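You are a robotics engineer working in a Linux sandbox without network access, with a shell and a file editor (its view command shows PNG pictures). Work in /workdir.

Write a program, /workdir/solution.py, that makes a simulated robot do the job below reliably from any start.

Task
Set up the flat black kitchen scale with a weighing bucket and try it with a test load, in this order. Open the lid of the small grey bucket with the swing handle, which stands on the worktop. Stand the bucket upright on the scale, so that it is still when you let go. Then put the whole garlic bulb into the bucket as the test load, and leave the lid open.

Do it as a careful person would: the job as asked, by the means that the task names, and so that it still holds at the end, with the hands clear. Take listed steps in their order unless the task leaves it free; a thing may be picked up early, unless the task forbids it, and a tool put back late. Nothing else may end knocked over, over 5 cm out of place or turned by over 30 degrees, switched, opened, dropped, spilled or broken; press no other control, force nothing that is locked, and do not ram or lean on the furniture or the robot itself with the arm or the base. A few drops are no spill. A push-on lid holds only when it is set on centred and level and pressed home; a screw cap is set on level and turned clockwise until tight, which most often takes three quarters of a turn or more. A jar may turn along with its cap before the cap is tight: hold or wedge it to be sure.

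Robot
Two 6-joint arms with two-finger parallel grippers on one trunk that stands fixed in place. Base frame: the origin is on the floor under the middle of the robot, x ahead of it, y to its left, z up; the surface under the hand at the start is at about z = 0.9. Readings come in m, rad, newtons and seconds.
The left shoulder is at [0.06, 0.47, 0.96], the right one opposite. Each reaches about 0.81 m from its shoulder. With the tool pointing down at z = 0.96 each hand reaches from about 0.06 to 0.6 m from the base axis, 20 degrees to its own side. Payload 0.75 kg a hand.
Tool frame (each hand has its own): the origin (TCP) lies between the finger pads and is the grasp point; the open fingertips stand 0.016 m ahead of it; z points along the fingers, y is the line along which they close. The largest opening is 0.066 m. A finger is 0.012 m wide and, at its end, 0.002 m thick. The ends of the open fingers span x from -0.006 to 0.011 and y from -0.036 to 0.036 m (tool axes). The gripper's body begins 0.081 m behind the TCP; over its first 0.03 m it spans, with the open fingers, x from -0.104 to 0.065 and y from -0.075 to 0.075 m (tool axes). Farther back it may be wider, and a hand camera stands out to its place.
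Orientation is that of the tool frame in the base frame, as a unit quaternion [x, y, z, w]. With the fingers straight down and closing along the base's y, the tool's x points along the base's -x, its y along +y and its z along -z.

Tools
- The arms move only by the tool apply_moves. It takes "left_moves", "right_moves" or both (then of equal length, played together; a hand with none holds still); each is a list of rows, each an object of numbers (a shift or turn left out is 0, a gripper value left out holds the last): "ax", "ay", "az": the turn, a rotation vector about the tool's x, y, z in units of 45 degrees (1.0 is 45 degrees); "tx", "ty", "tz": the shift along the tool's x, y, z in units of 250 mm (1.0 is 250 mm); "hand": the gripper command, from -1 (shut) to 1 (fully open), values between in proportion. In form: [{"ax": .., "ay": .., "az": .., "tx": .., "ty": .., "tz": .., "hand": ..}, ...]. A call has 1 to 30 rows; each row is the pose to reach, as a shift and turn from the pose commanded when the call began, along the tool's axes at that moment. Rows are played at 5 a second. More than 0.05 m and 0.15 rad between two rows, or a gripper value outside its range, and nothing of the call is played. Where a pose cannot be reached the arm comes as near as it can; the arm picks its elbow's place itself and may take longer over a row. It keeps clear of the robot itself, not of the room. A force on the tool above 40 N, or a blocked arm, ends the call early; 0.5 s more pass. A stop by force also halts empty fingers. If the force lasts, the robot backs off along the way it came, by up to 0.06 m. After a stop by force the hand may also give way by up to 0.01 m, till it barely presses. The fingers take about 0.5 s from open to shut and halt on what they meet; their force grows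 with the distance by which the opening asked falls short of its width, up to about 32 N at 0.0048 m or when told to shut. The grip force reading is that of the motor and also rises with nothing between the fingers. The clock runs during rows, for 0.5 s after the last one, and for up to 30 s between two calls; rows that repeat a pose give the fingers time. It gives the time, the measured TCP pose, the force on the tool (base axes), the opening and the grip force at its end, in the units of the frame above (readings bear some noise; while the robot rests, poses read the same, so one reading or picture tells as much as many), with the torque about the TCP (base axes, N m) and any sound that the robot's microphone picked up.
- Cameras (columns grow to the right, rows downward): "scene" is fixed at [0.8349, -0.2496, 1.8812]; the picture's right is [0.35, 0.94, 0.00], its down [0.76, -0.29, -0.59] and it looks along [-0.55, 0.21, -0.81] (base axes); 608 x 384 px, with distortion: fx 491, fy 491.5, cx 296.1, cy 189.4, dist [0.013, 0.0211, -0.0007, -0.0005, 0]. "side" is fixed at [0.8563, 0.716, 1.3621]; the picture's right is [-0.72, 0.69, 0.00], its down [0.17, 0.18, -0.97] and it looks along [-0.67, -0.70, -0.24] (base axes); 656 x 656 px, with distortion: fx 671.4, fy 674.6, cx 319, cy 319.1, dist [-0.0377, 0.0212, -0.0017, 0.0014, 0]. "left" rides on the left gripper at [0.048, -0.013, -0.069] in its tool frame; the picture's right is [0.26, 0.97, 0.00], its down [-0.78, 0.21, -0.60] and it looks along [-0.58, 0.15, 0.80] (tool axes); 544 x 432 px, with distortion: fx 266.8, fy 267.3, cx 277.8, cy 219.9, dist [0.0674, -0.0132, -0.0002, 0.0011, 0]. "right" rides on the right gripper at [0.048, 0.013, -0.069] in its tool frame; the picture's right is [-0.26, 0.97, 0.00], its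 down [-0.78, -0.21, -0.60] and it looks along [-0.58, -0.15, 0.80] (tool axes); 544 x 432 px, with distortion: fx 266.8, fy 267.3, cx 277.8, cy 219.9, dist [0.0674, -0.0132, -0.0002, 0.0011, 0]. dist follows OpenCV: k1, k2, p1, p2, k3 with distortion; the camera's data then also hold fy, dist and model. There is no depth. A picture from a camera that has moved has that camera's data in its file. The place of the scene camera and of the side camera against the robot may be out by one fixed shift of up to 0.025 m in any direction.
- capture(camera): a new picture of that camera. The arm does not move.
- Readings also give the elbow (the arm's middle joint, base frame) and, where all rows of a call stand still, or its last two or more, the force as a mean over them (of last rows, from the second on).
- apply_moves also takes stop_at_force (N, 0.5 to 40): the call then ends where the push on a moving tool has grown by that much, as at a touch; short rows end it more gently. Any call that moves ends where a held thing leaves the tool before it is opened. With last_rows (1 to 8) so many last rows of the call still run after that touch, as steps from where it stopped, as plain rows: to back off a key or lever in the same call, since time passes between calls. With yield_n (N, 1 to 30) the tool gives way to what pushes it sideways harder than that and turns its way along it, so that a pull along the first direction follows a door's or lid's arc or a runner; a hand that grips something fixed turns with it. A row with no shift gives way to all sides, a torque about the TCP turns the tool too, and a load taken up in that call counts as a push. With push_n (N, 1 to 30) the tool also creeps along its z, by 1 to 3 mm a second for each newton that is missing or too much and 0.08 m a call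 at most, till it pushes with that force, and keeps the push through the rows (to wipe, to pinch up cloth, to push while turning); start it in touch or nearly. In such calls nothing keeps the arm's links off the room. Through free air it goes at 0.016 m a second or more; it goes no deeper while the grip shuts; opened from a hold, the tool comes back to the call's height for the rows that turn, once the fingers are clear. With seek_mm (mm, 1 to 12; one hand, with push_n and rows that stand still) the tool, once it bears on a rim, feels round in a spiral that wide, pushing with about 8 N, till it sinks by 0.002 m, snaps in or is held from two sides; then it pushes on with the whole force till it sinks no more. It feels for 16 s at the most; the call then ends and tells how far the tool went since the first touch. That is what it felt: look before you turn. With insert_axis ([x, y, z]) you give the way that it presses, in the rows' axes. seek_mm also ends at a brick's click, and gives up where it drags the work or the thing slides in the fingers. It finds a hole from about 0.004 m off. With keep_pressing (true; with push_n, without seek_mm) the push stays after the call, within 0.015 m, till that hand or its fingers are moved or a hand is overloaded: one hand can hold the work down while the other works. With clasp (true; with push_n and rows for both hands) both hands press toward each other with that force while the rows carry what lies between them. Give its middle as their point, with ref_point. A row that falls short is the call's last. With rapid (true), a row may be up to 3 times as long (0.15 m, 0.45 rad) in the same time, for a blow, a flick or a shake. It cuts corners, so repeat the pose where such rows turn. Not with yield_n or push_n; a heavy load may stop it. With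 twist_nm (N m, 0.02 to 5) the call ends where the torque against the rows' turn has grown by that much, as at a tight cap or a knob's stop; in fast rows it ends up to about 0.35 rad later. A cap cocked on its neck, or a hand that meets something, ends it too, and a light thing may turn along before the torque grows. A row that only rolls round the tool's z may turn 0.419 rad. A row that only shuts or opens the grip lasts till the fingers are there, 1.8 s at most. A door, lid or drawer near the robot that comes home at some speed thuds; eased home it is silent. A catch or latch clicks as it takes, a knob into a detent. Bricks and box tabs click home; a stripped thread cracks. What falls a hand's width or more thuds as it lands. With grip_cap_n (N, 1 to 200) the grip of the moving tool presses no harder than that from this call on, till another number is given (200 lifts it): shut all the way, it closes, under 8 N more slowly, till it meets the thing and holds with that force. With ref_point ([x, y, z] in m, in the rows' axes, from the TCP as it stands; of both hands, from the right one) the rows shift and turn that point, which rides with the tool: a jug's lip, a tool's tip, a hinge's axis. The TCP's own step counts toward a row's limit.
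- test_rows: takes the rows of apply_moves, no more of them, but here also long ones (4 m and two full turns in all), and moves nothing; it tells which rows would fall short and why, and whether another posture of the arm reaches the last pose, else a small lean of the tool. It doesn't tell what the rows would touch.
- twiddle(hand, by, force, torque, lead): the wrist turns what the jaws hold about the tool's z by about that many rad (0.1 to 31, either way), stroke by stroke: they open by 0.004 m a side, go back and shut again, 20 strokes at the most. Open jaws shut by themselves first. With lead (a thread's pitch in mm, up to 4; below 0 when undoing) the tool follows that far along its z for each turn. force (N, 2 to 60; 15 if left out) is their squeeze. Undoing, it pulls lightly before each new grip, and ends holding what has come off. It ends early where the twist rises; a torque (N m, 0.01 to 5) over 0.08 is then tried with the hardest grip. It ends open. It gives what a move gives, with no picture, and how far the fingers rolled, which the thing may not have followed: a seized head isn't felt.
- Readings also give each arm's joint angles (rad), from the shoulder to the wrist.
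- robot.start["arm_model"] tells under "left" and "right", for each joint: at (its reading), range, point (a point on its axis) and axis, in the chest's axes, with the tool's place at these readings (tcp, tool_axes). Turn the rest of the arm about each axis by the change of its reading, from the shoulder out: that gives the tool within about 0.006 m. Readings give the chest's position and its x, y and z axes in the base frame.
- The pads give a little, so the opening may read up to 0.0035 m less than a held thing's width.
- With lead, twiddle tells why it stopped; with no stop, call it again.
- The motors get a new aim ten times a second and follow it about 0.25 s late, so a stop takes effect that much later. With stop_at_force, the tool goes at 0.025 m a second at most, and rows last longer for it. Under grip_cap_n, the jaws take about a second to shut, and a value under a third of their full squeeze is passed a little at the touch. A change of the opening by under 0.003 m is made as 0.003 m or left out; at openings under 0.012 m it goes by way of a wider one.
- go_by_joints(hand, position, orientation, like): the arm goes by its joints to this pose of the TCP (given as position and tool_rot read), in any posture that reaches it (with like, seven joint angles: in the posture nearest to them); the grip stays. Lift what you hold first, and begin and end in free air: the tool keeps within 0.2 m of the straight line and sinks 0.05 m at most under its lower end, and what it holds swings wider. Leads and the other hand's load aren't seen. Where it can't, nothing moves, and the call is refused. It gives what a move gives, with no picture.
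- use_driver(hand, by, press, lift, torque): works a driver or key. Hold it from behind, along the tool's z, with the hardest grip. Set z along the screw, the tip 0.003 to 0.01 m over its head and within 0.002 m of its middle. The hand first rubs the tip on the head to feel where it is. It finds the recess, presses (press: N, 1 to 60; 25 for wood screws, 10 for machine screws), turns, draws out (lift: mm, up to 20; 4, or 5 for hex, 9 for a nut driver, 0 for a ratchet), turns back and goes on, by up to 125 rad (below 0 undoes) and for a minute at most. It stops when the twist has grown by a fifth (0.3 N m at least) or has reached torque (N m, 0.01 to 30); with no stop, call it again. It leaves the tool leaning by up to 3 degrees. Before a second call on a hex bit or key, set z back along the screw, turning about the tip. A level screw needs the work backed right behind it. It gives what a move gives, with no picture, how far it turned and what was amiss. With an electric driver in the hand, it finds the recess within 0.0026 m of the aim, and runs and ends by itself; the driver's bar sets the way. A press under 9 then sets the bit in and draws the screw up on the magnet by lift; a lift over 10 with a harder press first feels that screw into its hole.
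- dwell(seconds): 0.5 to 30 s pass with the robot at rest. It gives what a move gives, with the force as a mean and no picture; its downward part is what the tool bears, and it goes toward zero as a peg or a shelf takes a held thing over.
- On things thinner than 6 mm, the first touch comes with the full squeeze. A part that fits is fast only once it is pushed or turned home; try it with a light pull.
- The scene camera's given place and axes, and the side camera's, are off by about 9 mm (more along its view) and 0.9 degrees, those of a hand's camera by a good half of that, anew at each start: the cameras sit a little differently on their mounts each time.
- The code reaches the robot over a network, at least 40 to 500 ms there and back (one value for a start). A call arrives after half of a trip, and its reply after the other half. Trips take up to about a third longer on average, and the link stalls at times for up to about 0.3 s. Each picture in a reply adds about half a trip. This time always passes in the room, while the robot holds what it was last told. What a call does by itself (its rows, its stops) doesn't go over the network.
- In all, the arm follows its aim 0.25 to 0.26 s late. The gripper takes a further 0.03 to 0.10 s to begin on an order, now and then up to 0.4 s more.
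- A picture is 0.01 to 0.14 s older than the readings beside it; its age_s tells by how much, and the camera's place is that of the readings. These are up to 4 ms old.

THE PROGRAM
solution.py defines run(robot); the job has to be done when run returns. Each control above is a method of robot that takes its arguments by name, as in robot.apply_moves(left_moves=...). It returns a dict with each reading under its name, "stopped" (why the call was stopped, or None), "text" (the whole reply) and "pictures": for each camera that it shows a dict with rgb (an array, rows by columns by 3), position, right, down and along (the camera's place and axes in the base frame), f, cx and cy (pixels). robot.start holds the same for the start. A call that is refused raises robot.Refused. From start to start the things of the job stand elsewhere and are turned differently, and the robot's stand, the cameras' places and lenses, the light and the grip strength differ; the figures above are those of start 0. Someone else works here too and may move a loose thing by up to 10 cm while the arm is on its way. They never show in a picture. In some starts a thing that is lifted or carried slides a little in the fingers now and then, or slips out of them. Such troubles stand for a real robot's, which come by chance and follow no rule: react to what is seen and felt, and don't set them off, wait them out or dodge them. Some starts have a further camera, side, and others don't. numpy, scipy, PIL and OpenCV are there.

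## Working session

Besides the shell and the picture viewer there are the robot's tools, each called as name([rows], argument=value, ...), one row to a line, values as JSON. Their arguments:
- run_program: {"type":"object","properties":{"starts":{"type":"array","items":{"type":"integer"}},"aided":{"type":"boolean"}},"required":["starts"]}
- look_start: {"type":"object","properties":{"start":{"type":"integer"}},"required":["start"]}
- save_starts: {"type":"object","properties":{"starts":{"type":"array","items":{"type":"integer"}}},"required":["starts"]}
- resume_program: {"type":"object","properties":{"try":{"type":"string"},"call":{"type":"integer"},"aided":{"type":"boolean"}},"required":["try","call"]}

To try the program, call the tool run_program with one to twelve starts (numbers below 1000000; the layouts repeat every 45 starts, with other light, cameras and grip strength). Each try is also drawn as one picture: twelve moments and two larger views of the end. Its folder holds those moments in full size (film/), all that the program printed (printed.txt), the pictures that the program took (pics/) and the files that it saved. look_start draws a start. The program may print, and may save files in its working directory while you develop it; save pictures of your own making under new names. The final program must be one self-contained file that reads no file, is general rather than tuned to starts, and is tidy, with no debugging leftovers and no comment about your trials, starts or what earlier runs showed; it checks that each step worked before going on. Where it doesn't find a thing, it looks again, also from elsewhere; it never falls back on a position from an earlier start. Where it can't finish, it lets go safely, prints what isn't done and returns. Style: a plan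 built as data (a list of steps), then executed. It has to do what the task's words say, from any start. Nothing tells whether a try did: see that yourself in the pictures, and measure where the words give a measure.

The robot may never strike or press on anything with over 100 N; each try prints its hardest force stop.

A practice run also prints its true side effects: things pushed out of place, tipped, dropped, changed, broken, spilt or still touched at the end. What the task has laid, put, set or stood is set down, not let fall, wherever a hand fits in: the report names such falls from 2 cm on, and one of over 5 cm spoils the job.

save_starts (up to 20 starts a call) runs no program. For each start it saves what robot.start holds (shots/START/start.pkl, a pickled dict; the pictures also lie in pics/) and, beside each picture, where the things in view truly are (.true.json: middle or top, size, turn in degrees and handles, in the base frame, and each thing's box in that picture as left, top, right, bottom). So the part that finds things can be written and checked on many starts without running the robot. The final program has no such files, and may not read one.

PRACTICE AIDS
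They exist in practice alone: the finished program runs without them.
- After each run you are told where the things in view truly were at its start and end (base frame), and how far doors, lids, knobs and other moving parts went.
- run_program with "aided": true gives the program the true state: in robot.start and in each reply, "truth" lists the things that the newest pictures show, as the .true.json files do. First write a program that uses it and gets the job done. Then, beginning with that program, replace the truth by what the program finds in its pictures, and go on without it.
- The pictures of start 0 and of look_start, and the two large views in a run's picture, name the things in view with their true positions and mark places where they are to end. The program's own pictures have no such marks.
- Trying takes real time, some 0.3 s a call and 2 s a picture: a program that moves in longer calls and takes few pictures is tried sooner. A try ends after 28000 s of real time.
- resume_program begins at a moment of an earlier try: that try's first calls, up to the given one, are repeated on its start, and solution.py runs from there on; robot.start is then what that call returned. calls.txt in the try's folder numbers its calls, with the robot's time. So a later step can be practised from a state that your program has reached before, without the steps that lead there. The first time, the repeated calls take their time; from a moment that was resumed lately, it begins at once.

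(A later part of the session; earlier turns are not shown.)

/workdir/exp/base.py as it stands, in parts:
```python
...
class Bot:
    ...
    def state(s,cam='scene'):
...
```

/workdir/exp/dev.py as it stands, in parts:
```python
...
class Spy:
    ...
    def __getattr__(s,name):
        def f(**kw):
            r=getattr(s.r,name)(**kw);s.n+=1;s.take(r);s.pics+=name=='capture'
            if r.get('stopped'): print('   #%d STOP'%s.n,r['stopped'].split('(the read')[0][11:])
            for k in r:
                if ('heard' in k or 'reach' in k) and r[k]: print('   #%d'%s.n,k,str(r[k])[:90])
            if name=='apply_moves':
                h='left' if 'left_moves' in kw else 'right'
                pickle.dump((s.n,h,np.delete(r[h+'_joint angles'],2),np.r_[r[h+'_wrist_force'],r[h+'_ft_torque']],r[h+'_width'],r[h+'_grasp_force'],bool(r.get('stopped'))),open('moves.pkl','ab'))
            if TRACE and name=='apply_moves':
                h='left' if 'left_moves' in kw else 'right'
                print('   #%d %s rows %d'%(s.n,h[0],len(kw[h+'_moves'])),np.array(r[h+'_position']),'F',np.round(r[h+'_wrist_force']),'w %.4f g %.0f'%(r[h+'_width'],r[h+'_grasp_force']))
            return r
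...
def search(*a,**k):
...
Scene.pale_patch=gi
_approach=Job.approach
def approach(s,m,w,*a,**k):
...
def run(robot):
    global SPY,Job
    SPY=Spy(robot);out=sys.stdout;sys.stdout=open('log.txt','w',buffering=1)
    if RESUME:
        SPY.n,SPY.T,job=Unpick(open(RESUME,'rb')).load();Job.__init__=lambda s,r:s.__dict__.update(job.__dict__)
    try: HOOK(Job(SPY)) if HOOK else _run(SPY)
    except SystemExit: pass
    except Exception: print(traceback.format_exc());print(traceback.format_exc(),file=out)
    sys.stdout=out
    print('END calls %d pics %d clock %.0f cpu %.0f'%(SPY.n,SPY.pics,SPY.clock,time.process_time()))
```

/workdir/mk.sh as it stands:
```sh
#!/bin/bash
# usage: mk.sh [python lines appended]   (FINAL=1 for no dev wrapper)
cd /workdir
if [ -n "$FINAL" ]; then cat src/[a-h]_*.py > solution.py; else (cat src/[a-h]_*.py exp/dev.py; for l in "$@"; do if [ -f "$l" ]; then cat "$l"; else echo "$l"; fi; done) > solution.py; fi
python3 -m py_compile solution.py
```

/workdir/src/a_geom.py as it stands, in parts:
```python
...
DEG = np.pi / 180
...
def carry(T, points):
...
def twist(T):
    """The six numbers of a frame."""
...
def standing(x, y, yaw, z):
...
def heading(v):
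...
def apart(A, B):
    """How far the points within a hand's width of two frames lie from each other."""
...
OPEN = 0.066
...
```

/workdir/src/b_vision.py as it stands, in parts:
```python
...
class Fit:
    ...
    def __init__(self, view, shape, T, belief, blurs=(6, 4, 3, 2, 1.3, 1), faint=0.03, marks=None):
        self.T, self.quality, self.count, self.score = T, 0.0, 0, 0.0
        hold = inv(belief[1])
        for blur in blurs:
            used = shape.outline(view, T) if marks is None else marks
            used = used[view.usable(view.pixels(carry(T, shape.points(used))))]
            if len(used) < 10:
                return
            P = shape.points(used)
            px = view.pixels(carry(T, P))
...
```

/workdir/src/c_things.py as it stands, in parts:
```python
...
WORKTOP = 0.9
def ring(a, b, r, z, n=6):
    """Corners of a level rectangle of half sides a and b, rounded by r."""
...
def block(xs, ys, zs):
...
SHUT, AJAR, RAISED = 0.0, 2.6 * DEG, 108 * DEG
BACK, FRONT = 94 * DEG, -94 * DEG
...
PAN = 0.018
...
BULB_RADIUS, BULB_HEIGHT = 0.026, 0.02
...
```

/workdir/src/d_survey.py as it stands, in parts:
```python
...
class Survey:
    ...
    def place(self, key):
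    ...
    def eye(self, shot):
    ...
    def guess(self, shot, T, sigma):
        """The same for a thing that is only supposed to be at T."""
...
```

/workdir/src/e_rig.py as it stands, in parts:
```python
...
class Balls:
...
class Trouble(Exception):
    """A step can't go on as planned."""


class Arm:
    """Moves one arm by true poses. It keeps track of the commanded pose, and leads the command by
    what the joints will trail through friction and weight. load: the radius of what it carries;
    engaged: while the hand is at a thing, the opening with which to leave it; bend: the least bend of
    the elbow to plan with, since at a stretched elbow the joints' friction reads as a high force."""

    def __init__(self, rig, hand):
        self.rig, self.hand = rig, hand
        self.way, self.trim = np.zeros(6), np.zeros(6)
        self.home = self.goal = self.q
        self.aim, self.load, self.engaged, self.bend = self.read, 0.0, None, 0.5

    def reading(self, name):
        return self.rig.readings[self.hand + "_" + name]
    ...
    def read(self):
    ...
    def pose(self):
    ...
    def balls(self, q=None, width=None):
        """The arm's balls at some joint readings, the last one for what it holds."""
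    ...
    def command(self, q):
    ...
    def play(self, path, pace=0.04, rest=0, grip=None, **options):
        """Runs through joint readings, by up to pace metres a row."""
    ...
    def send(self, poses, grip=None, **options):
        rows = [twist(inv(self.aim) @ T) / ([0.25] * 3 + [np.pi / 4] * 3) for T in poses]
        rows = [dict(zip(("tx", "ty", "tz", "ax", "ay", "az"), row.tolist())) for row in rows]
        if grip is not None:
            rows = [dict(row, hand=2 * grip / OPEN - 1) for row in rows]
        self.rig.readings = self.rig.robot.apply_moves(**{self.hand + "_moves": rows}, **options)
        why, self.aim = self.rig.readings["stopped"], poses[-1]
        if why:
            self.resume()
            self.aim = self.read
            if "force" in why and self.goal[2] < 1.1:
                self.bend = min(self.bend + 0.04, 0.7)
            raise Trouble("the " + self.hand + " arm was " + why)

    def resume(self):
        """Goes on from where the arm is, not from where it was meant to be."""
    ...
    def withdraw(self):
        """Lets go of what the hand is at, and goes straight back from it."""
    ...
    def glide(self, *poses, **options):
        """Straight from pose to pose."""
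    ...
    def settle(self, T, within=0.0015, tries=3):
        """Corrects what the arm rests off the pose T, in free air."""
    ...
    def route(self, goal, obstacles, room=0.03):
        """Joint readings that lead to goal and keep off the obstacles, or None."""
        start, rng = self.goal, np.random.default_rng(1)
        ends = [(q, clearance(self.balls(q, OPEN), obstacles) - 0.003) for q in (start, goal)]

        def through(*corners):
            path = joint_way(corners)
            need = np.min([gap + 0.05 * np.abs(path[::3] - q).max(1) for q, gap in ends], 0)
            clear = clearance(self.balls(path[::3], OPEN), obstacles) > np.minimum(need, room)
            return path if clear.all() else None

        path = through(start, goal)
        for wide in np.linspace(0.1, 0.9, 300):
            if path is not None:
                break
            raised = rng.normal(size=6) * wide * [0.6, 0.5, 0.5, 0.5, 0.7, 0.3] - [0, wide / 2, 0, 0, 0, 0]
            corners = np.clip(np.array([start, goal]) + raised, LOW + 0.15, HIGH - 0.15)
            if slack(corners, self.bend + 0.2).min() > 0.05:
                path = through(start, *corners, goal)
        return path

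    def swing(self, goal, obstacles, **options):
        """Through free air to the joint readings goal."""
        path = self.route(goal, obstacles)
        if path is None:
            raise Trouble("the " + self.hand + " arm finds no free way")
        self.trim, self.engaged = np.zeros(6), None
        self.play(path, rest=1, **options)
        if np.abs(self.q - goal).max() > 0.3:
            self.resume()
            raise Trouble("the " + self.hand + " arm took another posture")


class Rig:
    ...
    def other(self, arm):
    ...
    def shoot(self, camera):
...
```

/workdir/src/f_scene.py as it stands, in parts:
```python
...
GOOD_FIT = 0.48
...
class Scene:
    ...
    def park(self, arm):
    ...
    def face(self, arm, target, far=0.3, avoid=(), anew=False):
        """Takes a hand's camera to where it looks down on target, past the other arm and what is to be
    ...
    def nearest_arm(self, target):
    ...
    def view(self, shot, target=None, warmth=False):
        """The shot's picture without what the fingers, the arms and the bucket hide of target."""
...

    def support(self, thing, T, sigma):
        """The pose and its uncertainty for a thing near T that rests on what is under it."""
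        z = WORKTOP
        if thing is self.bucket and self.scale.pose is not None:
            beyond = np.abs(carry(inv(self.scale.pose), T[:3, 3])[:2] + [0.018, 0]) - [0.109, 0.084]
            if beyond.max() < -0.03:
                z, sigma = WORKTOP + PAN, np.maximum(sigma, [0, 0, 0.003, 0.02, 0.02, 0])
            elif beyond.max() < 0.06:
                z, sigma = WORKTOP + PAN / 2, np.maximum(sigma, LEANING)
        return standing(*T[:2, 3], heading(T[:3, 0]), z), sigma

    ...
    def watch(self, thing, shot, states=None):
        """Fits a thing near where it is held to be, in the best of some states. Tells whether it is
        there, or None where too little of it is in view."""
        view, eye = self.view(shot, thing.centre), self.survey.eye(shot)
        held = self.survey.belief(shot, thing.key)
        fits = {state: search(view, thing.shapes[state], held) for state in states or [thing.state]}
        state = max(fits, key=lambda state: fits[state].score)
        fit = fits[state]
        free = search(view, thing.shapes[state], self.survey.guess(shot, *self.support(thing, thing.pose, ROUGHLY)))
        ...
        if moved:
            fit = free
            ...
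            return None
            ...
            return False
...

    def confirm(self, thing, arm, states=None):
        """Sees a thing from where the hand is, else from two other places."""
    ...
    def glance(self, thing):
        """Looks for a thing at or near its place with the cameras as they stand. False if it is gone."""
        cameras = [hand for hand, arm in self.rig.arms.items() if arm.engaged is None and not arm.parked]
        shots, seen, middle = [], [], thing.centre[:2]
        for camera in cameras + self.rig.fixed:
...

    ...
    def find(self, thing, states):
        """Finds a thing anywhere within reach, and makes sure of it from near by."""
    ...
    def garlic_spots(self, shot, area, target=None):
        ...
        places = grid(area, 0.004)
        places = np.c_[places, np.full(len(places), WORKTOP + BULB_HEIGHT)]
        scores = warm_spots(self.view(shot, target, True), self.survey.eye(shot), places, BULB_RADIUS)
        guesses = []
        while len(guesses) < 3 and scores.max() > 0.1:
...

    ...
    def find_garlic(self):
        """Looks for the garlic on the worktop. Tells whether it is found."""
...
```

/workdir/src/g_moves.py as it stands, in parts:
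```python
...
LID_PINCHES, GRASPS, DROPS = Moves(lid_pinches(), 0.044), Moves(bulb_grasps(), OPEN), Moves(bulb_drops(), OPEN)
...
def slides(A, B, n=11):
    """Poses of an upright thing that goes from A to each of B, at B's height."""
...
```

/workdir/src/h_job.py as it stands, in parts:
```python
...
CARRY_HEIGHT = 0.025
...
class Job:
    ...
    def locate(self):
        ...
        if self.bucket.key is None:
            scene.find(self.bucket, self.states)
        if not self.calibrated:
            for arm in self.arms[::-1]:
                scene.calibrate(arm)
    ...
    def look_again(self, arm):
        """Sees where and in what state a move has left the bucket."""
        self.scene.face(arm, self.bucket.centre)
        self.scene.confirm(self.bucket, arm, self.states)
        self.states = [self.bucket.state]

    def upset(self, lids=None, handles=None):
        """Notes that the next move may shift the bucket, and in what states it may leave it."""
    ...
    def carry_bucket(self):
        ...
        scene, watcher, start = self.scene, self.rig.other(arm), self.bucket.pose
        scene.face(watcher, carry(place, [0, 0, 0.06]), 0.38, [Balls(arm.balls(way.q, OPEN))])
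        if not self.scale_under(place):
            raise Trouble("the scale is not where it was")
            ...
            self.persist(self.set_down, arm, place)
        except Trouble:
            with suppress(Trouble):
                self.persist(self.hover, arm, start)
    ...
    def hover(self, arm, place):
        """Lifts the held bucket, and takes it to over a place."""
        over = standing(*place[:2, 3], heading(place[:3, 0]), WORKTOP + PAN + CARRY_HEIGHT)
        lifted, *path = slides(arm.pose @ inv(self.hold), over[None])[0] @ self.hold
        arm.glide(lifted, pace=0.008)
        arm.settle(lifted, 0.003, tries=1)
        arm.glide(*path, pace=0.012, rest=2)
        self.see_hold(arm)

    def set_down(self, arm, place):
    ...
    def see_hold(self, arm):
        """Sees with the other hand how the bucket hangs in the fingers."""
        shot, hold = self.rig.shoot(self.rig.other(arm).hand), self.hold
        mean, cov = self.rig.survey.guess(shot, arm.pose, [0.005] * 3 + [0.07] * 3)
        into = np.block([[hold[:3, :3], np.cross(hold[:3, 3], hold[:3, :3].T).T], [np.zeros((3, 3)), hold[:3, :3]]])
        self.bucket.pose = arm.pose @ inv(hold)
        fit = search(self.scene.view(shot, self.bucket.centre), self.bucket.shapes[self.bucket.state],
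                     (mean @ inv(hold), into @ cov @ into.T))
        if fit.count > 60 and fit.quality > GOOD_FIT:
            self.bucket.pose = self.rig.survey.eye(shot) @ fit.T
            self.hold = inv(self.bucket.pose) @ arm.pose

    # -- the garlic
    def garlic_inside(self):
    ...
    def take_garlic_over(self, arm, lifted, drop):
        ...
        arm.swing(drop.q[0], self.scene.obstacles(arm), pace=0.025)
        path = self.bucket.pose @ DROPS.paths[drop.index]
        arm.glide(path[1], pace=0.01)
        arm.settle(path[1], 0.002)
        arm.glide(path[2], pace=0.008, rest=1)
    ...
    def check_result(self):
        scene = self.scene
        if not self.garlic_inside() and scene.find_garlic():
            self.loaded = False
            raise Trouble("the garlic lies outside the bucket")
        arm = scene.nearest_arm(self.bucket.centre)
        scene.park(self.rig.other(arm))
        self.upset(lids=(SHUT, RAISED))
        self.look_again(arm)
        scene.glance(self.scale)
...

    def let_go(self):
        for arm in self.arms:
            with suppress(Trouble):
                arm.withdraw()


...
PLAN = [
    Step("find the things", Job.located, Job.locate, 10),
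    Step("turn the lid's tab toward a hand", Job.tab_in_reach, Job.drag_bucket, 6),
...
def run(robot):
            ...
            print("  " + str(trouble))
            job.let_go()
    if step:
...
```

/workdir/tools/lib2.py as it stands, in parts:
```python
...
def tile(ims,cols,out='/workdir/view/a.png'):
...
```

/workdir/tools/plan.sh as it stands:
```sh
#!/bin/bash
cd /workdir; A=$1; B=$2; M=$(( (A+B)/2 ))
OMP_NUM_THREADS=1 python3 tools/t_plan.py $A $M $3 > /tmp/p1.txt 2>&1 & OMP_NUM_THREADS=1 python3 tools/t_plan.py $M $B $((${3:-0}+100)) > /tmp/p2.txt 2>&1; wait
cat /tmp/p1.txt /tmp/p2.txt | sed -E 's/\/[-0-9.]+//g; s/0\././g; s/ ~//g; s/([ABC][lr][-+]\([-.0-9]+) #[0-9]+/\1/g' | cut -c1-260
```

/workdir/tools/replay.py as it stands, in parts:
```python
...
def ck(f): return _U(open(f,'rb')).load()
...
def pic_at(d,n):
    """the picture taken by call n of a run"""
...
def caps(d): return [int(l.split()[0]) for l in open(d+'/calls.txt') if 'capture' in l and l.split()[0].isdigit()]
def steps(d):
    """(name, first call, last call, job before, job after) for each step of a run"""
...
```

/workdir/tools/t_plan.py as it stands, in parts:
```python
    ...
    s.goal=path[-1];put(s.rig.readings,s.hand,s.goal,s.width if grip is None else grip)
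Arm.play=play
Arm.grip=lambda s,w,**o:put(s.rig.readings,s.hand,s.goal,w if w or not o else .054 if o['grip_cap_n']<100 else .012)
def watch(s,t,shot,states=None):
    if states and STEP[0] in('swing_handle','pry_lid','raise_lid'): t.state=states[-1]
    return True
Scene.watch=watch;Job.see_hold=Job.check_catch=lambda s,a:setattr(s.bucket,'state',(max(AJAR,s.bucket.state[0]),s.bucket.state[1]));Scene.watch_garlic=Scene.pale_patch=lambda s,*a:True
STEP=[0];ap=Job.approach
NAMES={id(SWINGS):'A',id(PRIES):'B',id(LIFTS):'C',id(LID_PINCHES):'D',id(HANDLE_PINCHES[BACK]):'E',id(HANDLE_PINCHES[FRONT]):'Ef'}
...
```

```bash
cd /workdir && grep -A14 "^stand" runs/027_start50/log.txt | head -14 | cut -c1-150; grep -E "^ *1(1[4-9]|2[0-7]) " runs/027_start50/calls.txt | tr '\n' ';'; cat > /tmp/a.py <<'EOF'
exec(open('/workdir/tools/replay.py').read())
d='/workdir/runs/027_start50'
print([(n,pic_at(d,n)[-12:]) for n in caps(d) if 107<n<132])
tile([cv2.resize(cv2.imread(pic_at(d,n)),(480,381)) for n in caps(d) if 107<n<132],3)
EOF
python3 /tmp/a.py
```

```text
stand the bucket on the scale
   #107 clock 261
   way right+ merit 0.27 spare 0.35 #13
   #109 watch bucket right OK 0.57/306/2 0.58/308/1 moved 1.6
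   #115 watch scale left OK 0.96/131/2 0.96/131/0 moved 2.0
   #122 watch scale left OK 0.94/106/1 0.94/106/0 moved 0.6
   #125 STOP row 1 (right hand): the held thing left the tool; the commanded pose is now the measured one
   #125 est 0.561 0.025 0.918 tab 105 lid 108 handle -94 | TRUE 0.594 -0.142 0.900 tab 91 tilt 0 lid 2.5 handle 94.0 cpu 4 pics 43
  the lid has slipped from the fingers
put the garlic into the bucket
   #127 clock 301
   empty
   #131 peek 0.05
   #150 heard thud
114 276.3 s capture;115 276.6 s capture;116 280.1 s apply_moves;117 281.8 s apply_moves;118 284.4 s apply_moves;119 285.3 s apply_moves;120 291.6 s apply_moves;121 291.8 s capture;122 292.8 s capture;123 295.0 s apply_moves;124 295.9 s apply_moves;125 297.1 s apply_moves;126 298.6 s apply_moves;127 300.6 s apply_moves;[(109, '31_right.png'), (114, '137_left.png'), (115, '138_left.png'), (121, '145_left.png'), (122, '146_left.png'), (131, '156_left.png')]
```

View /workdir/view/a.png

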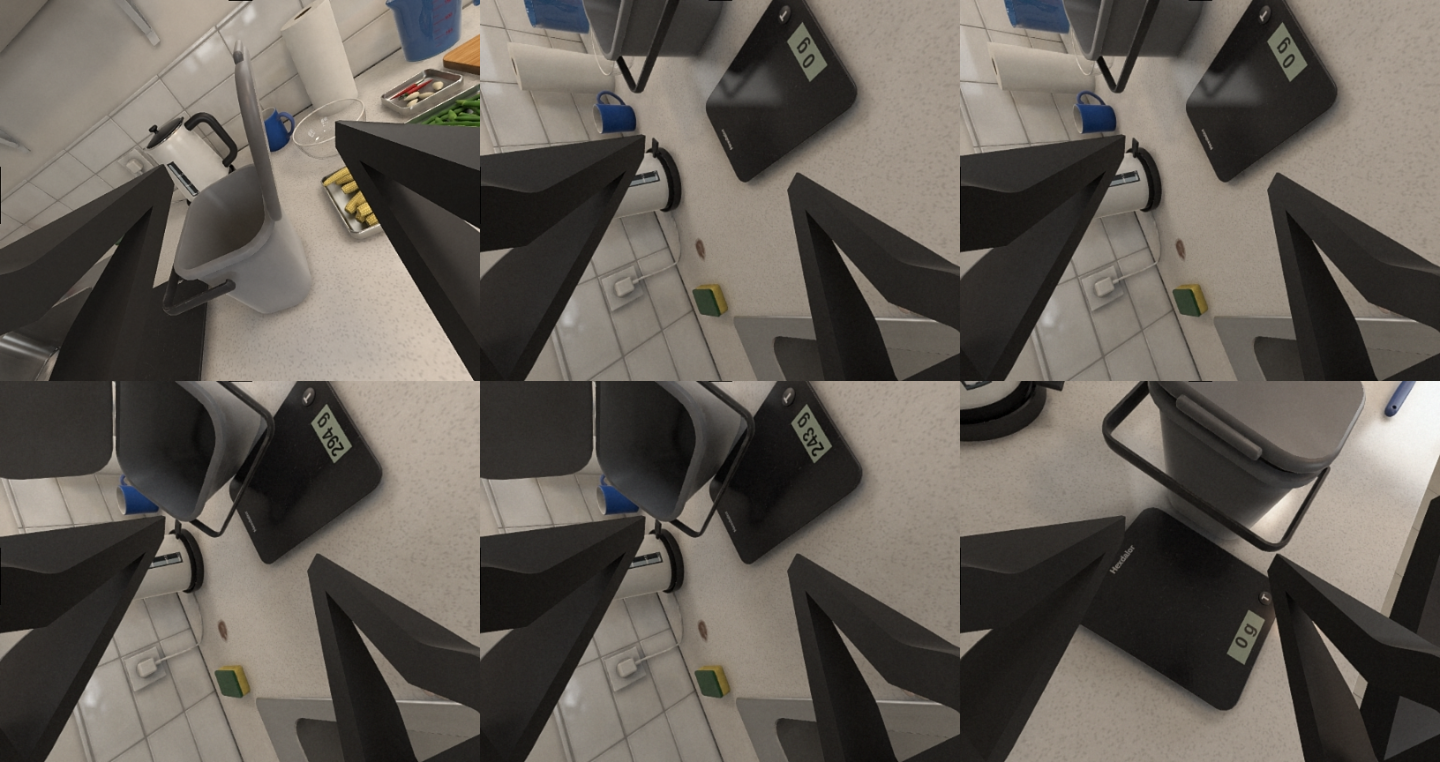

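```bash
cd /workdir && cat >> tools/replay.py <<'EOF'
def moves(d):
    M=[]
    with open(d+'/moves.pkl','rb') as f:
        try:
            while True: M.append(pickle.load(f))
        except EOFError: return M
EOF
cat > /tmp/a.py <<'EOF'
exec(open('/workdir/tools/replay.py').read())
import re
foot=ring(.0644,.0514,.0336,0)
for d in sorted(glob.glob('/workdir/runs/02[4-7]_*')):
    L=open(d+'/log.txt').read()
    for name,a,b in steps(d):
        if not name.startswith('stand'): continue
        m=re.search(r'#%d clock \d+\n   way (\w+)(.) .*#(\d+)'%a,L)
        nxt=[c for c in sorted(glob.glob(d+'/ck*.pkl')) if int(c[-7:-4])>=b]
        if not m or not nxt: continue
        job=ck(nxt[0])[2]
        if not hasattr(job,'hold'): continue
        k=int(m[3]);E=LID_PINCHES.paths[k,2]@inv(job.hold)
        M=[x for x in moves(d) if a<x[0]<=b and x[5]>20]
        print(d[-11:],m[1][0],m[2],k,'foot mm',(E[:3,3]*1000).round(0),'low %.0f'%(1000*carry(E,foot)[:,2].min()),'rot',(twist(E)[3:]/DEG).round(1),'w',[round(x[4]*1000,1) for x in M],'e %.2f'%min([x[2][2] for x in M]+[9]))
EOF
python3 /tmp/a.py
```

```text
026_start16 l + 12 foot mm [  2.  -8. -10.] low -12 rot [-1.9 -0.3  0.4] w [11.4, 11.6, 11.6, 11.6, 11.6, 11.6, 11.6, 11.6, 11.6] e 1.17
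026_start18 l - 12 foot mm [-1. -7. -3.] low -4 rot [-1.5 -0.  -0.1] w [11.5, 11.5, 11.5, 11.5, 11.5, 11.5, 11.5, 11.5] e 0.95
026_start21 r - 13 foot mm [-0. -7. -4.] low -5 rot [-1.6  0.1 -0.4] w [11.5, 11.5, 11.5, 11.5, 11.5, 11.5, 11.5] e 0.98
026_start26 l + 12 foot mm [ 3. -6. -4.] low -6 rot [-1.7 -0.7  0.3] w [11.4, 11.6, 11.6, 11.6, 11.6, 11.6, 11.6] e 0.89
026_start29 r + 10 foot mm [ -5. -12.  -2.] low -5 rot [-2.4  0.4  0.8] w [11.4, 11.4, 11.4, 11.4, 11.4, 11.4, 11.6, 11.6, 11.6] e 1.23
/027_start1 l - 12 foot mm [ 2. -5. -3.] low -4 rot [-1.2  0.  -0.3] w [11.4, 11.6, 11.6, 11.6, 11.6, 11.6, 11.6, 11.6, 11.6, 11.6] e 1.26
027_start47 l + 12 foot mm [ -1. -11. -11.] low -13 rot [-2.5 -0.1  0. ] w [11.5, 11.5, 11.5, 11.5, 11.5, 11.9, 11.9, 11.5] e 1.13
027_start48 l + 12 foot mm [-2. -8. -5.] low -6 rot [-1.7  0.2  0. ] w [11.5, 11.5, 11.5, 11.5, 11.5, 11.5, 11.5, 11.5, 11.5, 11.5] e 1.35
027_start49 r + 11 foot mm [-4. -5. -4.] low -6 rot [-1.6  0.6  0.4] w [11.3, 11.5, 11.5, 11.5, 11.5, 11.5, 11.5, 11.5, 11.5] e 1.14
027_start50 r + 13 foot mm [-0.  0. -0.] low -0 rot [-0. -0. -0.] w [11.5, 11.5, 11.5, 14.5, 16.3, 19.5, 0.0] e 1.21
027_start50 r + 13 foot mm [-0.  0. -0.] low -0 rot [-0. -0. -0.] w [] e 9.00
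027_start50 r + 13 foot mm [-0.  0. -0.] low -0 rot [-0. -0. -0.] w [] e 9.00
027_start50 r + 13 foot mm [-0.  0. -0.] low -0 rot [-0. -0. -0.] w [] e 9.00
027_start50 r + 13 foot mm [-0.  0. -0.] low -0 rot [-0. -0. -0.] w [] e 9.00
027_start50 r + 13 foot mm [-0.  0. -0.] low -0 rot [-0. -0. -0.] w [] e 9.00
027_start50 r + 13 foot mm [-0.  0. -0.] low -0 rot [-0. -0. -0.] w [] e 9.00
027_start51 l + 8 foot mm [ -2. -11.  -5.] low -8 rot [-2.6  0.5  0.9] w [11.8, 11.8, 11.8, 11.8, 11.8, 11.8, 11.8, 11.8] e 1.24
027_start52 l + 8 foot mm [ 1. -8. -4.] low -6 rot [-1.6 -0.4  0.1] w [11.5, 11.5, 11.5, 11.5, 11.5, 11.5, 11.5, 11.5, 11.5] e 1.26
027_start53 l - 8 foot mm [ -3. -12. -13.] low -16 rot [-3.1  0.4  0.6] w [11.5, 11.5, 11.5, 11.8, 11.8, 11.8, 11.8, 11.8, 11.5] e 0.97
027_start54 l - 11 foot mm [ 0. -8. -4.] low -6 rot [-2.3 -0.1 -0.1] w [11.4, 11.6, 11.6, 11.6, 11.6, 11.6, 11.6, 11.6] e 1.22
027_start55 l + 10 foot mm [-3. -8.  0.] low -1 rot [-1.7  0.1  0.3] w [11.5, 11.5, 11.5, 11.5, 11.5, 11.5, 11.5, 11.5, 11.5] e 1.20
027_start56 l - 11 foot mm [  2. -14.  -7.] low -10 rot [-3.2 -0.2 -0.6] w [11.6, 11.6, 11.6, 11.9, 11.9, 11.9, 11.9, 11.6] e 1.26
027_start57 l - 12 foot mm [-0. -8. -3.] low -4 rot [-1.3 -0.   0. ] w [11.4, 11.5, 11.5, 11.5, 11.5, 11.5, 11.5, 11.5, 11.5, 11.5] e 1.23
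```

```bash
cd /workdir && cp -r src src_027 && python3 - <<'EOF'
def sub(p,*pairs):
    s=open(p).read()
    for a,b in pairs:
        assert s.count(a)==1,(p,s.count(a),a)
        s=s.replace(a,b)
    open(p,'w').write(s)
sub('src/e_rig.py',
('''    the elbow to plan with, since at a stretched elbow the joints' friction reads as a high force."""
''','''    the elbow to plan with, since at a stretched elbow the joints' friction reads as a high force;
    adrift: a stop has left the commanded pose only roughly known."""
'''),
('''        self.aim, self.load, self.engaged, self.bend = self.read, 0.0, None, 0.5
''','''        self.aim, self.load, self.engaged, self.bend, self.adrift = self.read, 0.0, None, 0.5, False
'''),
('''        self.rig.readings = self.rig.robot.apply_moves(**{self.hand + "_moves": rows}, **options)
        why, self.aim = self.rig.readings["stopped"], poses[-1]
        if why:
            self.resume()
            self.aim = self.read
            if "force" in why and self.goal[2] < 1.1:
                self.bend = min(self.bend + 0.04, 0.7)
            raise Trouble("the " + self.hand + " arm was " + why)
''','''        self.arrive(self.rig.robot.apply_moves(**{self.hand + "_moves": rows}, **options), poses[-1])

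    def jump(self, q):
        """A short way by the joints, which also takes the wrist through straight."""
        T = self.command(q)
        with suppress(self.rig.robot.Refused):
            readings = self.rig.robot.go_by_joints(
                hand=self.hand, position=T[:3, 3].tolist(), like=np.insert(q, 2, 0).tolist(),
                orientation=Rotation.from_matrix(T[:3, :3]).as_quat().tolist())
            self.goal, self.adrift = q, False
            self.arrive(readings, T)

    def arrive(self, readings, aim):
        """Takes in the reply to a move, which a stop or a pose out of reach may have ended early."""
        self.rig.readings, self.aim = readings, aim
        why = readings["stopped"] or next((name for name in readings if "out of reach" in name), None)
        if why:
            self.resume()
            self.aim, self.adrift = self.read, True
            if "force" in why and self.goal[2] < 1.1:
                self.bend = min(self.bend + 0.04, 0.7)
            raise Trouble("the " + self.hand + " arm ended its move early: " + why)
'''),
('''        for wide in np.linspace(0.1, 0.9, 300):
            if path is not None:
                break
            raised = rng.normal(size=6) * wide * [0.6, 0.5, 0.5, 0.5, 0.7, 0.3] - [0, wide / 2, 0, 0, 0, 0]
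''','''        for wide in np.linspace(0.1, 1, 700):
            if path is not None:
                break
            raised = rng.normal(size=(2, 6)) * wide * [0.6, 0.5, 0.5, 0.5, 0.7, 0.3] - [0, wide / 2, 0, 0, 0, 0]
'''),
('''        self.play(path, rest=1, **options)
        if np.abs(self.q - goal).max() > 0.3:
''','''        path = np.vstack([path[:-1][np.abs(path[:-1, 4]) > 0.15], goal])
        for leg in np.split(path, np.flatnonzero(path[1:, 4] * path[:-1, 4] < 0) + 1):
            if self.adrift or leg[0, 4] * self.goal[4] < 0:
                self.jump(leg[0])
            self.play(leg, rest=1, **options)
        if np.abs(self.q - goal).max() > 0.3:
'''),
('''        if np.abs(self.q - goal).max() > 0.3:
            self.resume()
            raise''','''        if np.abs(self.q - goal).max() > 0.3:
            self.resume()
            self.adrift = True
            raise'''))
sub('src/f_scene.py',
('''        state = max(fits, key=lambda state: fits[state].score)
''','''        state = max(fits, key=lambda state: fits[state].score - 0.006 * fits[state].strain)
'''),
('''        cameras = [hand for hand, arm in self.rig.arms.items() if arm.engaged is None and not arm.parked]
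''','''        cameras = [hand for hand, arm in self.rig.arms.items() if arm.engaged is None and not (arm.parked or arm.load)]
'''),
('''        places = np.c_[places, np.full(len(places), WORKTOP + BULB_HEIGHT)]
''','''        places = np.c_[places, np.full(len(places), WORKTOP + BULB_HEIGHT)]
        places[self.beyond_scale(places) < 0, 2] += PAN
'''),
('''    def support(self, thing, T, sigma):''','''    def beyond_scale(self, places):
        """How far outside the scale's top some places lie, seen from above."""
        return (np.abs(carry(inv(self.scale.pose), places)[..., :2] + [0.018, 0]) - [0.109, 0.084]).max(-1)

    def support(self, thing, T, sigma):'''),
('''            beyond = np.abs(carry(inv(self.scale.pose), T[:3, 3])[:2] + [0.018, 0]) - [0.109, 0.084]
            if beyond.max() < -0.03:''','''            beyond = self.beyond_scale(T[:3, 3])
            if beyond < -0.03:'''),
('elif beyond.max() < 0.06','elif beyond < 0.06'))
sub('src/b_vision.py',
("self.T, self.quality, self.count, self.score = T, 0.0, 0, 0.0","self.T, self.quality, self.count, self.score, self.strain = T, 0.0, 0, 0.0, 0.0"))
sub('src/h_job.py',
('''        scene.face(watcher, carry(place, [0, 0, 0.06]), 0.38, [Balls(arm.balls(way.q, OPEN))])
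''','''        scene.face(watcher, carry(0.6 * place + 0.4 * start, [0, 0, 0.07]), 0.42, [Balls(arm.balls(way.q, OPEN))])
'''),
('''        """Lifts the held bucket, and takes it to over a place."""
        over = standing(*place[:2, 3], heading(place[:3, 0]), WORKTOP + PAN + CARRY_HEIGHT)
        lifted, *path = slides(arm.pose @ inv(self.hold), over[None])[0] @ self.hold
        arm.glide(lifted, pace=0.008)
        arm.settle(lifted, 0.003, tries=1)
        arm.glide(*path, pace=0.012, rest=2)
        self.see_hold(arm)
''','''        """Lifts the held bucket and takes it to over a place, stretch by stretch, making up for how it hangs."""
        over = standing(*place[:2, 3], heading(place[:3, 0]), WORKTOP + PAN + CARRY_HEIGHT)
        way = slides(arm.pose @ inv(self.hold), over[None])[0]
        for stretch in way[:1], way[:4], way[3:7], way[6:]:
            arm.glide(*stretch @ self.hold, pace=0.01, rest=1)
            arm.settle(stretch[-1] @ self.hold, 0.003, tries=1)
            self.see_hold(arm)
'''),
('''        """Sees with the other hand how the bucket hangs in the fingers."""
        shot, hold = self.rig.shoot(self.rig.other(arm).hand), self.hold
        mean, cov = self.rig.survey.guess(shot, arm.pose, [0.005] * 3 + [0.07] * 3)
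        into = np.block([[hold[:3, :3], np.cross(hold[:3, 3], hold[:3, :3].T).T], [np.zeros((3, 3)), hold[:3, :3]]])
        self.bucket.pose = arm.pose @ inv(hold)
        fit = search(self.scene.view(shot, self.bucket.centre), self.bucket.shapes[self.bucket.state],
                     (mean @ inv(hold), into @ cov @ into.T))
        if fit.count > 60 and fit.quality > GOOD_FIT:
            self.bucket.pose = self.rig.survey.eye(shot) @ fit.T
            self.hold = inv(self.bucket.pose) @ arm.pose
''','''        """Sees how the bucket hangs in the fingers, with the other hand or else a fixed camera."""
        hold, survey = self.hold, self.rig.survey
        into = np.block([[hold[:3, :3], np.cross(hold[:3, 3], hold[:3, :3].T).T], [np.zeros((3, 3)), hold[:3, :3]]])
        self.bucket.pose = arm.pose @ inv(hold)
        for camera in [self.rig.other(arm).hand] + self.rig.fixed:
            shot = self.rig.shoot(camera)
            mean, cov = survey.guess(shot, arm.pose, [0.008, 0.003, 0.008, 0.06, 0.07, 0.06])
            fit = search(self.scene.view(shot, self.bucket.centre), self.bucket.shapes[self.bucket.state],
                         (mean @ inv(hold), into @ cov @ into.T))
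            if fit.count > 80 and fit.quality > GOOD_FIT:
                self.bucket.pose = survey.eye(shot) @ fit.T
                self.hold = inv(self.bucket.pose) @ arm.pose
                return
        if arm.width > 0.0135:
            raise Trouble("the lid is twisting out of the fingers")
'''),
('''        path = self.bucket.pose @ DROPS.paths[drop.index]
        arm.glide(path[1], pace=0.01)
''','''        planned, key = self.bucket.pose, self.bucket.key
        if self.scene.glance(self.bucket) and apart(planned, self.bucket.pose) > 0.02:
            raise Trouble("the bucket has been moved")
        self.bucket.pose, self.bucket.key = planned, key
        path = planned @ DROPS.paths[drop.index]
        arm.glide(path[1], pace=0.01)
'''),
('''        if not self.garlic_inside() and scene.find_garlic():
            self.loaded = False
            raise Trouble("the garlic lies outside the bucket")
        arm = scene.nearest_arm(self.bucket.centre)
        scene.park(self.rig.other(arm))
        self.upset(lids=(SHUT, RAISED))
''','''        shows = self.garlic_inside()
        if not shows and scene.find_garlic():
            self.loaded = False
            raise Trouble("the garlic lies outside the bucket")
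        arm = scene.nearest_arm(self.bucket.centre)
        scene.park(self.rig.other(arm))
        self.upset(lids=[RAISED] if shows else [SHUT, RAISED])
'''),
('''    def let_go(self):
        for arm in self.arms:
            with suppress(Trouble):
                arm.withdraw()
''','''    def step_back(self):
        """Lets go after a trouble, and has the bucket looked for anew, in any state."""
        for arm in self.arms:
            with suppress(Trouble):
                arm.withdraw()
        if self.calibrated:
            self.bucket.key, self.states = None, list(product((SHUT, RAISED), (BACK, FRONT)))
'''),
('job.let_go()','job.step_back()'),
('Job.located, Job.locate, 10)','Job.located, Job.locate, 24)'),
('''        self.scene.face(arm, self.bucket.centre)
        self.scene.confirm(self.bucket, arm, self.states)
''','''        raised = any(lid == RAISED for lid, _ in self.states)
        self.scene.face(arm, self.bucket.centre + [0, 0, 0.04 * raised], 0.3 + 0.04 * raised)
        self.scene.confirm(self.bucket, arm, self.states)
'''))
s=open('exp/dev.py').read()
s=s.replace("_approach=Job.approach","""_sh=Job.see_hold
def sh(s,arm):
    del FITS[:];before=s.hold
    try: _sh(s,arm)
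    finally:
        E=before@inv(s.hold);c=SPY.T.get('food waste caddy')
        print('   #%d hold'%SPY.n,' '.join('%.2f/%d'%(f.quality,f.count) for f in FITS),'dz %.0f rot %.0f z %.0f w %.1f'%(1000*E[2,3],norm(twist(E)[3:])/DEG,1000*(s.bucket.pose[2,3]-.9),1000*arm.width),c and 'true %.0f tilt %d'%(1000*(c['centre'][2]-.979),c['tilt']))
Job.see_hold=sh
_approach=Job.approach""")
s=s.replace("if name=='apply_moves':\n                h='left' if 'left_moves' in kw else 'right'\n                pickle","if name in('apply_moves','go_by_joints'):\n                h='left' if 'left_moves' in kw or kw.get('hand')=='left' else 'right'\n                pickle")
s=s.replace("            r=getattr(s.r,name)(**kw);","            try: r=getattr(s.r,name)(**kw)\n            except s.Refused as e: print('   #%d REFUSED'%s.n,name,e);raise\n            ")
s=s.replace("Job.__init__=lambda s,r:s.__dict__.update(job.__dict__)","Job.__init__=lambda s,r:s.__dict__.update(job.__dict__);[a.__dict__.setdefault('adrift',False) for a in job.arms]")
open('exp/dev.py','w').write(s)
EOF
sed -n 1,25p src/a_geom.py; cat src/d_survey.py | sed -n 1,103p
```

```text
from collections import Counter, namedtuple
from contextlib import suppress
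from functools import partial
from itertools import product

import cv2
import numpy as np
from numpy.linalg import inv, norm
from scipy.linalg import block_diag
from scipy.spatial import ConvexHull
from scipy.spatial.distance import cdist
from scipy.spatial.transform import Rotation

# ---------------------------------------------------------------- geometry

DEG = np.pi / 180


def unit(v):
    return np.asarray(v, float) / norm(v)


def wrap(angle):
    return (angle + np.pi) % (2 * np.pi) - np.pi


# ---------------------------------------------------------------- one estimate from all pictures

FIXED_CAMERAS = ("scene", "side")
Shot = namedtuple("Shot", "camera picture read q width balls")


class Survey:
    """Least squares over all fits: the things' places, and how far the cameras and the arms' joints,
    feet and hands truly are from what is read. A thing gets a new key each time it may have moved."""

    def __init__(self):
        self.x, self.sigma, self.anchor, self.mount, self.sights = {}, {}, {}, {}, []
        self.cov = np.zeros((0, 0))
        for hand in HANDS:
            self.add(hand, [0.014] * 3 + [0.035] * 3 + [0.003] * 3 + [0.005] * 3 + [0.001] * 3 + [0.004] * 3)
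        for camera in FIXED_CAMERAS:
            self.add(camera, [0.018] * 3 + [0.015] * 3)

    def add(self, key, sigma):
        self.x[key], self.sigma[key] = np.zeros(len(sigma)), np.array(sigma, float)
        self.cov = block_diag(self.cov, spread_of(*sigma))

    def add_place(self, T, sigma):
        key = len(self.anchor)
        self.anchor[key] = T
        self.add(key, sigma)
        return key

    def place(self, key):
        return self.anchor[key] @ step(self.x[key])

    def foot(self, hand):
        return shift(*SHOULDER[hand]) @ step(self.x[hand][6:12]) @ shift(*-SHOULDER[hand])

    def true_tool(self, hand, q, read):
        x = self.x[hand]
        return self.foot(hand) @ forward(hand, q + x[:6]) @ inv(forward(hand, q)) @ read @ step(x[12:])

    def joints_for(self, hand, T, bent):
        """The joint readings at which the tool truly is at T."""
        return inverse(hand, inv(self.foot(hand)) @ T @ inv(step(self.x[hand][12:])), bent) - self.x[hand][:6]

    def eye(self, shot):
        if shot.camera in HANDS:
            return self.true_tool(shot.camera, shot.q, shot.read) @ self.mount[shot.camera]
        return shot.read @ step(self.x[shot.camera])

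    def slices(self):
        ends = np.cumsum([len(x) for x in self.x.values()])
        return {key: slice(end - len(x), end) for (key, x), end in zip(self.x.items(), ends)}

    def linearise(self, shot, key, about):
        """The thing's pose in the camera against about, and its slopes by all unknowns."""
        def miss():
            return twist(inv(self.eye(shot) @ about) @ self.place(key))
        here, at = miss(), self.slices()
        J = np.zeros((6, len(self.cov)))
        for name in (shot.camera, key):
            for i in range(len(self.x[name])):
                self.x[name][i] += 1e-5
                J[:, at[name].start + i] = (miss() - here) / 1e-5
                self.x[name][i] -= 1e-5
        return here, J

    def note(self, shot, key, fit):
        floor = spread_of(*[0.0007] * 3, *[0.003] * 3)
        self.sights.append((shot, key, fit.seen, fit.weight @ inv(np.eye(6) + floor @ fit.weight)))
        self.solve()

    def forget(self, shot, key):
        self.sights = [sight for sight in self.sights if sight[0] is not shot or sight[1] != key]
        self.solve()

    def solve(self):
        hold = 1 / np.concatenate(list(self.sigma.values())) ** 2
        start = np.concatenate(list(self.x.values()))
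        lines = [(*self.linearise(shot, key, seen), weight) for shot, key, seen, weight in self.sights]
        change = np.zeros(len(start))
        for turn in range(6):
            H, g = np.diag(hold), hold * start
            for miss, J, weight in lines:
                left = miss + J @ change
                trust = 1 / (1 + left @ weight @ left / 20) if turn else 1
                H, g = H + trust * J.T @ weight @ J, g + trust * J.T @ weight @ miss
            change = -np.linalg.solve(H, g)
        for key, at in self.slices().items():
            self.x[key] = start[at] + change[at]
        self.cov = inv(H)

    def belief(self, shot, key):
        """Mean and covariance of the thing's pose in the shot's camera frame."""
        mean = inv(self.eye(shot)) @ self.place(key)
        J = self.linearise(shot, key, mean)[1]
        return mean, J @ self.cov @ J.T + spread_of(*[0.001] * 3, *[0.004] * 3)

    def guess(self, shot, T, sigma):
        """The same for a thing that is only supposed to be at T."""
        key = self.add_place(T, sigma)
        belief = self.belief(shot, key)
        del self.x[key], self.sigma[key], self.anchor[key]
        self.cov = self.cov[:-6, :-6]
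        return belief
```

```bash
cd /workdir && cat > tools/ed.py <<'EOF'
def sub(p,*pairs):
    s=open(p).read()
    for a,b in pairs:
        assert s.count(a)==1,(p,s.count(a),a)
        s=s.replace(a,b)
    open(p,'w').write(s)
EOF
python3 - <<'EOF'
exec(open('tools/ed.py').read())
sub('src/e_rig.py',
('''    """A step can't go on as planned."""
''','''    """A step can't go on as planned."""


class Stop(Trouble):
    """A move has ended early."""
'''),
('raise Trouble("the " + self.hand + " arm ended its move early: " + why)','raise Stop("the " + self.hand + " arm ended its move early: " + why)'),
('np.abs(path[:-1, 4]) > 0.15','np.abs(path[:-1, 4]) > 0.12'))
sub('src/h_job.py',
('''            except Trouble:
                if not left:''','''            except Stop:
                if not left:'''),
('''        way = slides(arm.pose @ inv(self.hold), over[None])[0]
''','''        way, width = slides(arm.pose @ inv(self.hold), over[None])[0], arm.width
'''),
('''tries=1)
            self.see_hold(arm)
''','''tries=1)
            if not self.see_hold(arm) and arm.width > width + 0.002:
                raise Trouble("the lid is twisting out of the fingers")
'''),
('''                return
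        if arm.width > 0.0135:
            raise Trouble("the lid is twisting out of the fingers")
''','''                return True
        return False
'''),
('"""Sees how the bucket hangs in the fingers, with the other hand or else a fixed camera."""','"""Sees how the bucket hangs in the fingers, with the other hand or else a fixed camera, if it can."""'),
('''            scene.find(self.bucket, self.states)
''','''            scene.find(self.bucket, self.states)
            self.states = [self.bucket.state]
'''))
sub('exp/dev.py',('    try: _sh(s,arm)','    try: return _sh(s,arm)'))
sub('tools/t_plan.py',("Arm.play=play","Arm.play=play;Arm.jump=lambda s,q:None"))
EOF
./tools/plan.sh 0 8 | cut -c1-150; ./mk.sh "RESUME='/workdir/runs/027_start50/ck107.pkl'"
```

```text
0 OK tab95 Er+(.13) ->-.08,-.18,149 Ar+(.28) Bl+(.33) Cr+(.31) Efl-(.05) ->-.08,-.18,104 Dr+(.26 e1.26) ->-.00,.00,105 F(.26) G(.15 z.185) Pl.28 11s
1 OK tab90 Er-(-.17) ->-.11,-.25,165 ->-.11,-.25,165 Ar+(.32) Bl+(.33) Cr-(.14) Efl-(-.15) ->-.11,-.25,-104 Dl+(.22 e1.17) ->.00,-.00,-75 F(.23) G(-.0
2 OK tab-108 Ar+(.32) Br+(.33) Cr+(.35) Efr+(-.08) ->-.11,-.22,-120 Dl+(.23 e1.13) ->.00,-.00,-105 F(.25) G(.06 z.211) Pl.24 7s
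3 OK tab-119 Ar+(.31) Br+(.33) Cr+(.35) Dl+(.07 e.95) ->-.00,-.00,-105 F(.24) G(.07 z.198) Pl.22 3s
4 OK tab84 Er-(.02) ->.05,-.25,165 Ar+(.32) Br+(.33) Cr+(.32) Efr-(-.06) ->.05,-.25,89 Dr+(.26 e1.26) ->-.00,-.00,105 F(.26) G(.15 z.185) Pl.28 11s
5 OK tab75 Er-(.10) ->-.01,-.25,149 Ar+(.32) Br+(.33) Cr+(.35) Dr+(.09 e.97) ->.00,-.00,134 F(.26) G(.04 z.211) Pl.10 4s
6 OK tab-89 Ar+(.32) Br+(.33) Cr+(.35) Dl+(.27 e1.14) ->.00,.00,-89 F(.27) G(.12 z.185) Pl.35 4s
7 OK tab-86 Ar+(.30) Br+(.33) Cr+(.32) Dl+(.28 e1.18) ->.00,-.00,-89 F(.24) G(.16 z.172) Pl.35 5s
```

resume_program(try="027_start50", call=107, aided=true)

```text
start 50: the program ran to its end; ended at 378 s after 56 calls; force stops 0; side effects: none; picture: runs/029_start50/film.png
truly, at the start (base frame, m): food waste caddy lid middle [0.605, -0.186, 1.065], turned to -0.0 degrees (shut 0.0, open 108.0); food waste caddy middle [0.605, -0.187, 0.979], turned 166.0 degrees; kitchen scale pan top [0.562, 0.005, 0.918], turned -90.0 degrees; garlic bulb middle [0.492, 0.289, 0.926], turned -119.0 degrees; dish brush middle [0.428, -0.65, 0.92], turned -90.0 degrees; food waste caddy handle middle [0.586, -0.259, 1.025], turned to -94.0 degrees (shut -94.0, open 94.0); green bean middle [0.606, -0.532, 0.929], turned 22.0 degrees; baby corn middle [0.591, -0.411, 0.911], turned -85.0 degrees; green bean middle [0.586, -0.557, 0.908], turned 88.0 degrees; baby corn middle [0.62, -0.428, 0.925], turned 19.0 degrees; baby corn middle [0.604, -0.408, 0.917], turned -84.0 degrees; green bean middle [0.597, -0.563, 0.908], turned -92.0 degrees; baby corn middle [0.628, -0.444, 0.922], turned 12.0 degrees; green bean middle [0.611, -0.573, 0.924], turned -152.0 degrees; green bean middle [0.629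, -0.549, 0.933], turned 24.0 degrees; baby corn middle [0.617, -0.394, 0.91], turned -62.0 degrees
truly, at the end (base frame, m): food waste caddy lid middle [0.587, -0.091, 1.144], turned to 108.0 degrees (shut 0.0, open 108.0); food waste caddy middle [0.562, 0.004, 0.997], turned -165.0 degrees; kitchen scale pan top [0.562, 0.005, 0.918], turned -90.0 degrees; garlic bulb middle [0.55, 0.019, 0.944], turned -38.0 degrees; dish brush middle [0.428, -0.65, 0.92], turned -90.0 degrees; green bean middle [0.606, -0.532, 0.929], turned 22.0 degrees; baby corn middle [0.591, -0.411, 0.911], turned -85.0 degrees; green bean middle [0.586, -0.557, 0.908], turned 88.0 degrees; baby corn middle [0.62, -0.428, 0.925], turned 19.0 degrees; baby corn middle [0.604, -0.408, 0.917], turned -84.0 degrees; green bean middle [0.597, -0.563, 0.908], turned -92.0 degrees; baby corn middle [0.628, -0.444, 0.922], turned 12.0 degrees; green bean middle [0.611, -0.573, 0.924], turned -152.0 degrees; green bean middle [0.629, -0.549, 0.933], turned 24.0 degrees; baby corn middle [0.617, -0.394, 0.91], turned -62.0 degrees; green bean middle [0.61, -0.554, 0.908], turned 97.0 degrees
truly, parts that move: food waste caddy lid turns from 0 (shut) to 108 (open) degrees: -0 at the start, -0 to 108 on the way, 108 at the end; food waste caddy handle turns from -94 (shut) to 94 (open) degrees: -94 at the start, -94 to 94 on the way, 94 at the end; kitchen scale tare button slides from 0 (shut) to 2 (open) mm: -0 at the start, -0 to -0 on the way, -0 at the end; top kitchen unit drawer slides from 0 (shut) to 643 (open) mm: 0 at the start, 0 to 0 on the way, 0 at the end; kettle lid turns from 0 (shut) to 82 (open) degrees: -0 at the start, -0 to -0 on the way, -0 at the end; kettle switch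 turns from 0 (shut) to 14 (open) degrees: 0 at the start, 0 to 0 on the way, 0 at the end; tap lever turns from 0 (shut) to 40 (open) degrees: 0 at the start, 0 to 0 on the way, 0 at the end; tap spout turns from 0 (shut) to 60 (open) degrees: 0 at the start, 0 to 0 on the way, 0 at the end
END calls 163 pics 17 clock 378 cpu 13
```

```bash
cd /workdir && d=$(ls -d runs/* | tail -1); echo $d; cut -c1-150 $d/log.txt
```

```text
runs/029_start50
stand the bucket on the scale
   #107 clock 261
   way right+ merit 0.27 spare 0.35 #13
   #109 watch bucket right OK 0.57/304/2 0.57/310/1 moved 1.5
   #115 watch scale left OK 0.94/134/2 0.93/134/1 moved 2.3
   #120 hold 0.73/273 dz -33 rot 7 z 6 w 7.5 true 4 tilt 5
   #122 hold 0.71/273 dz -16 rot 9 z 23 w 8.3 true 21 tilt 9
   #124 hold 0.70/295 dz -25 rot 16 z 17 w 8.8 true 13 tilt 15
   #126 hold 0.69/314 dz -17 rot 9 z 26 w 9.5 true 25 tilt 9
   #127 watch scale left OK 0.94/109/0 0.94/109/0 moved 0.4
   #131 hold 0.69/316 dz -8 rot 4 z 22 w 10.0 true 21 tilt 4
   #137 watch bucket left OK 0.70/320/0 0.70/320/0 moved 4.7
   #137 est 0.570 0.006 0.918 tab 105 lid 108 handle -94 | TRUE 0.562 0.004 0.918 tab 104 tilt 0 lid 108.0 handle 94.0 cpu 9 pics 10
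put the garlic into the bucket
   #137 clock 317
   #150 watch bucket scene OK 0.80/101/0 0.82/100/0 moved 0.2
   #153 heard thud
   #154 est 0.570 0.006 0.918 tab 105 lid 108 handle -94 | TRUE 0.562 0.004 0.918 tab 104 tilt 0 lid 108.0 handle 94.0 cpu 1 pics 13
check the result and clear the hands
   #154 clock 357
   #157 peek 0.76
   #160 watch bucket left OK 0.63/369/0 0.63/369/0 moved 1.4
   #161 watch scale left OK 0.97/68/0 0.97/69/0 moved 0.6
   #163 est 0.570 0.005 0.918 tab 104 lid 108 handle -94 | TRUE 0.562 0.004 0.918 tab 104 tilt 0 lid 108.0 handle 94.0 cpu 2 pics 17
```

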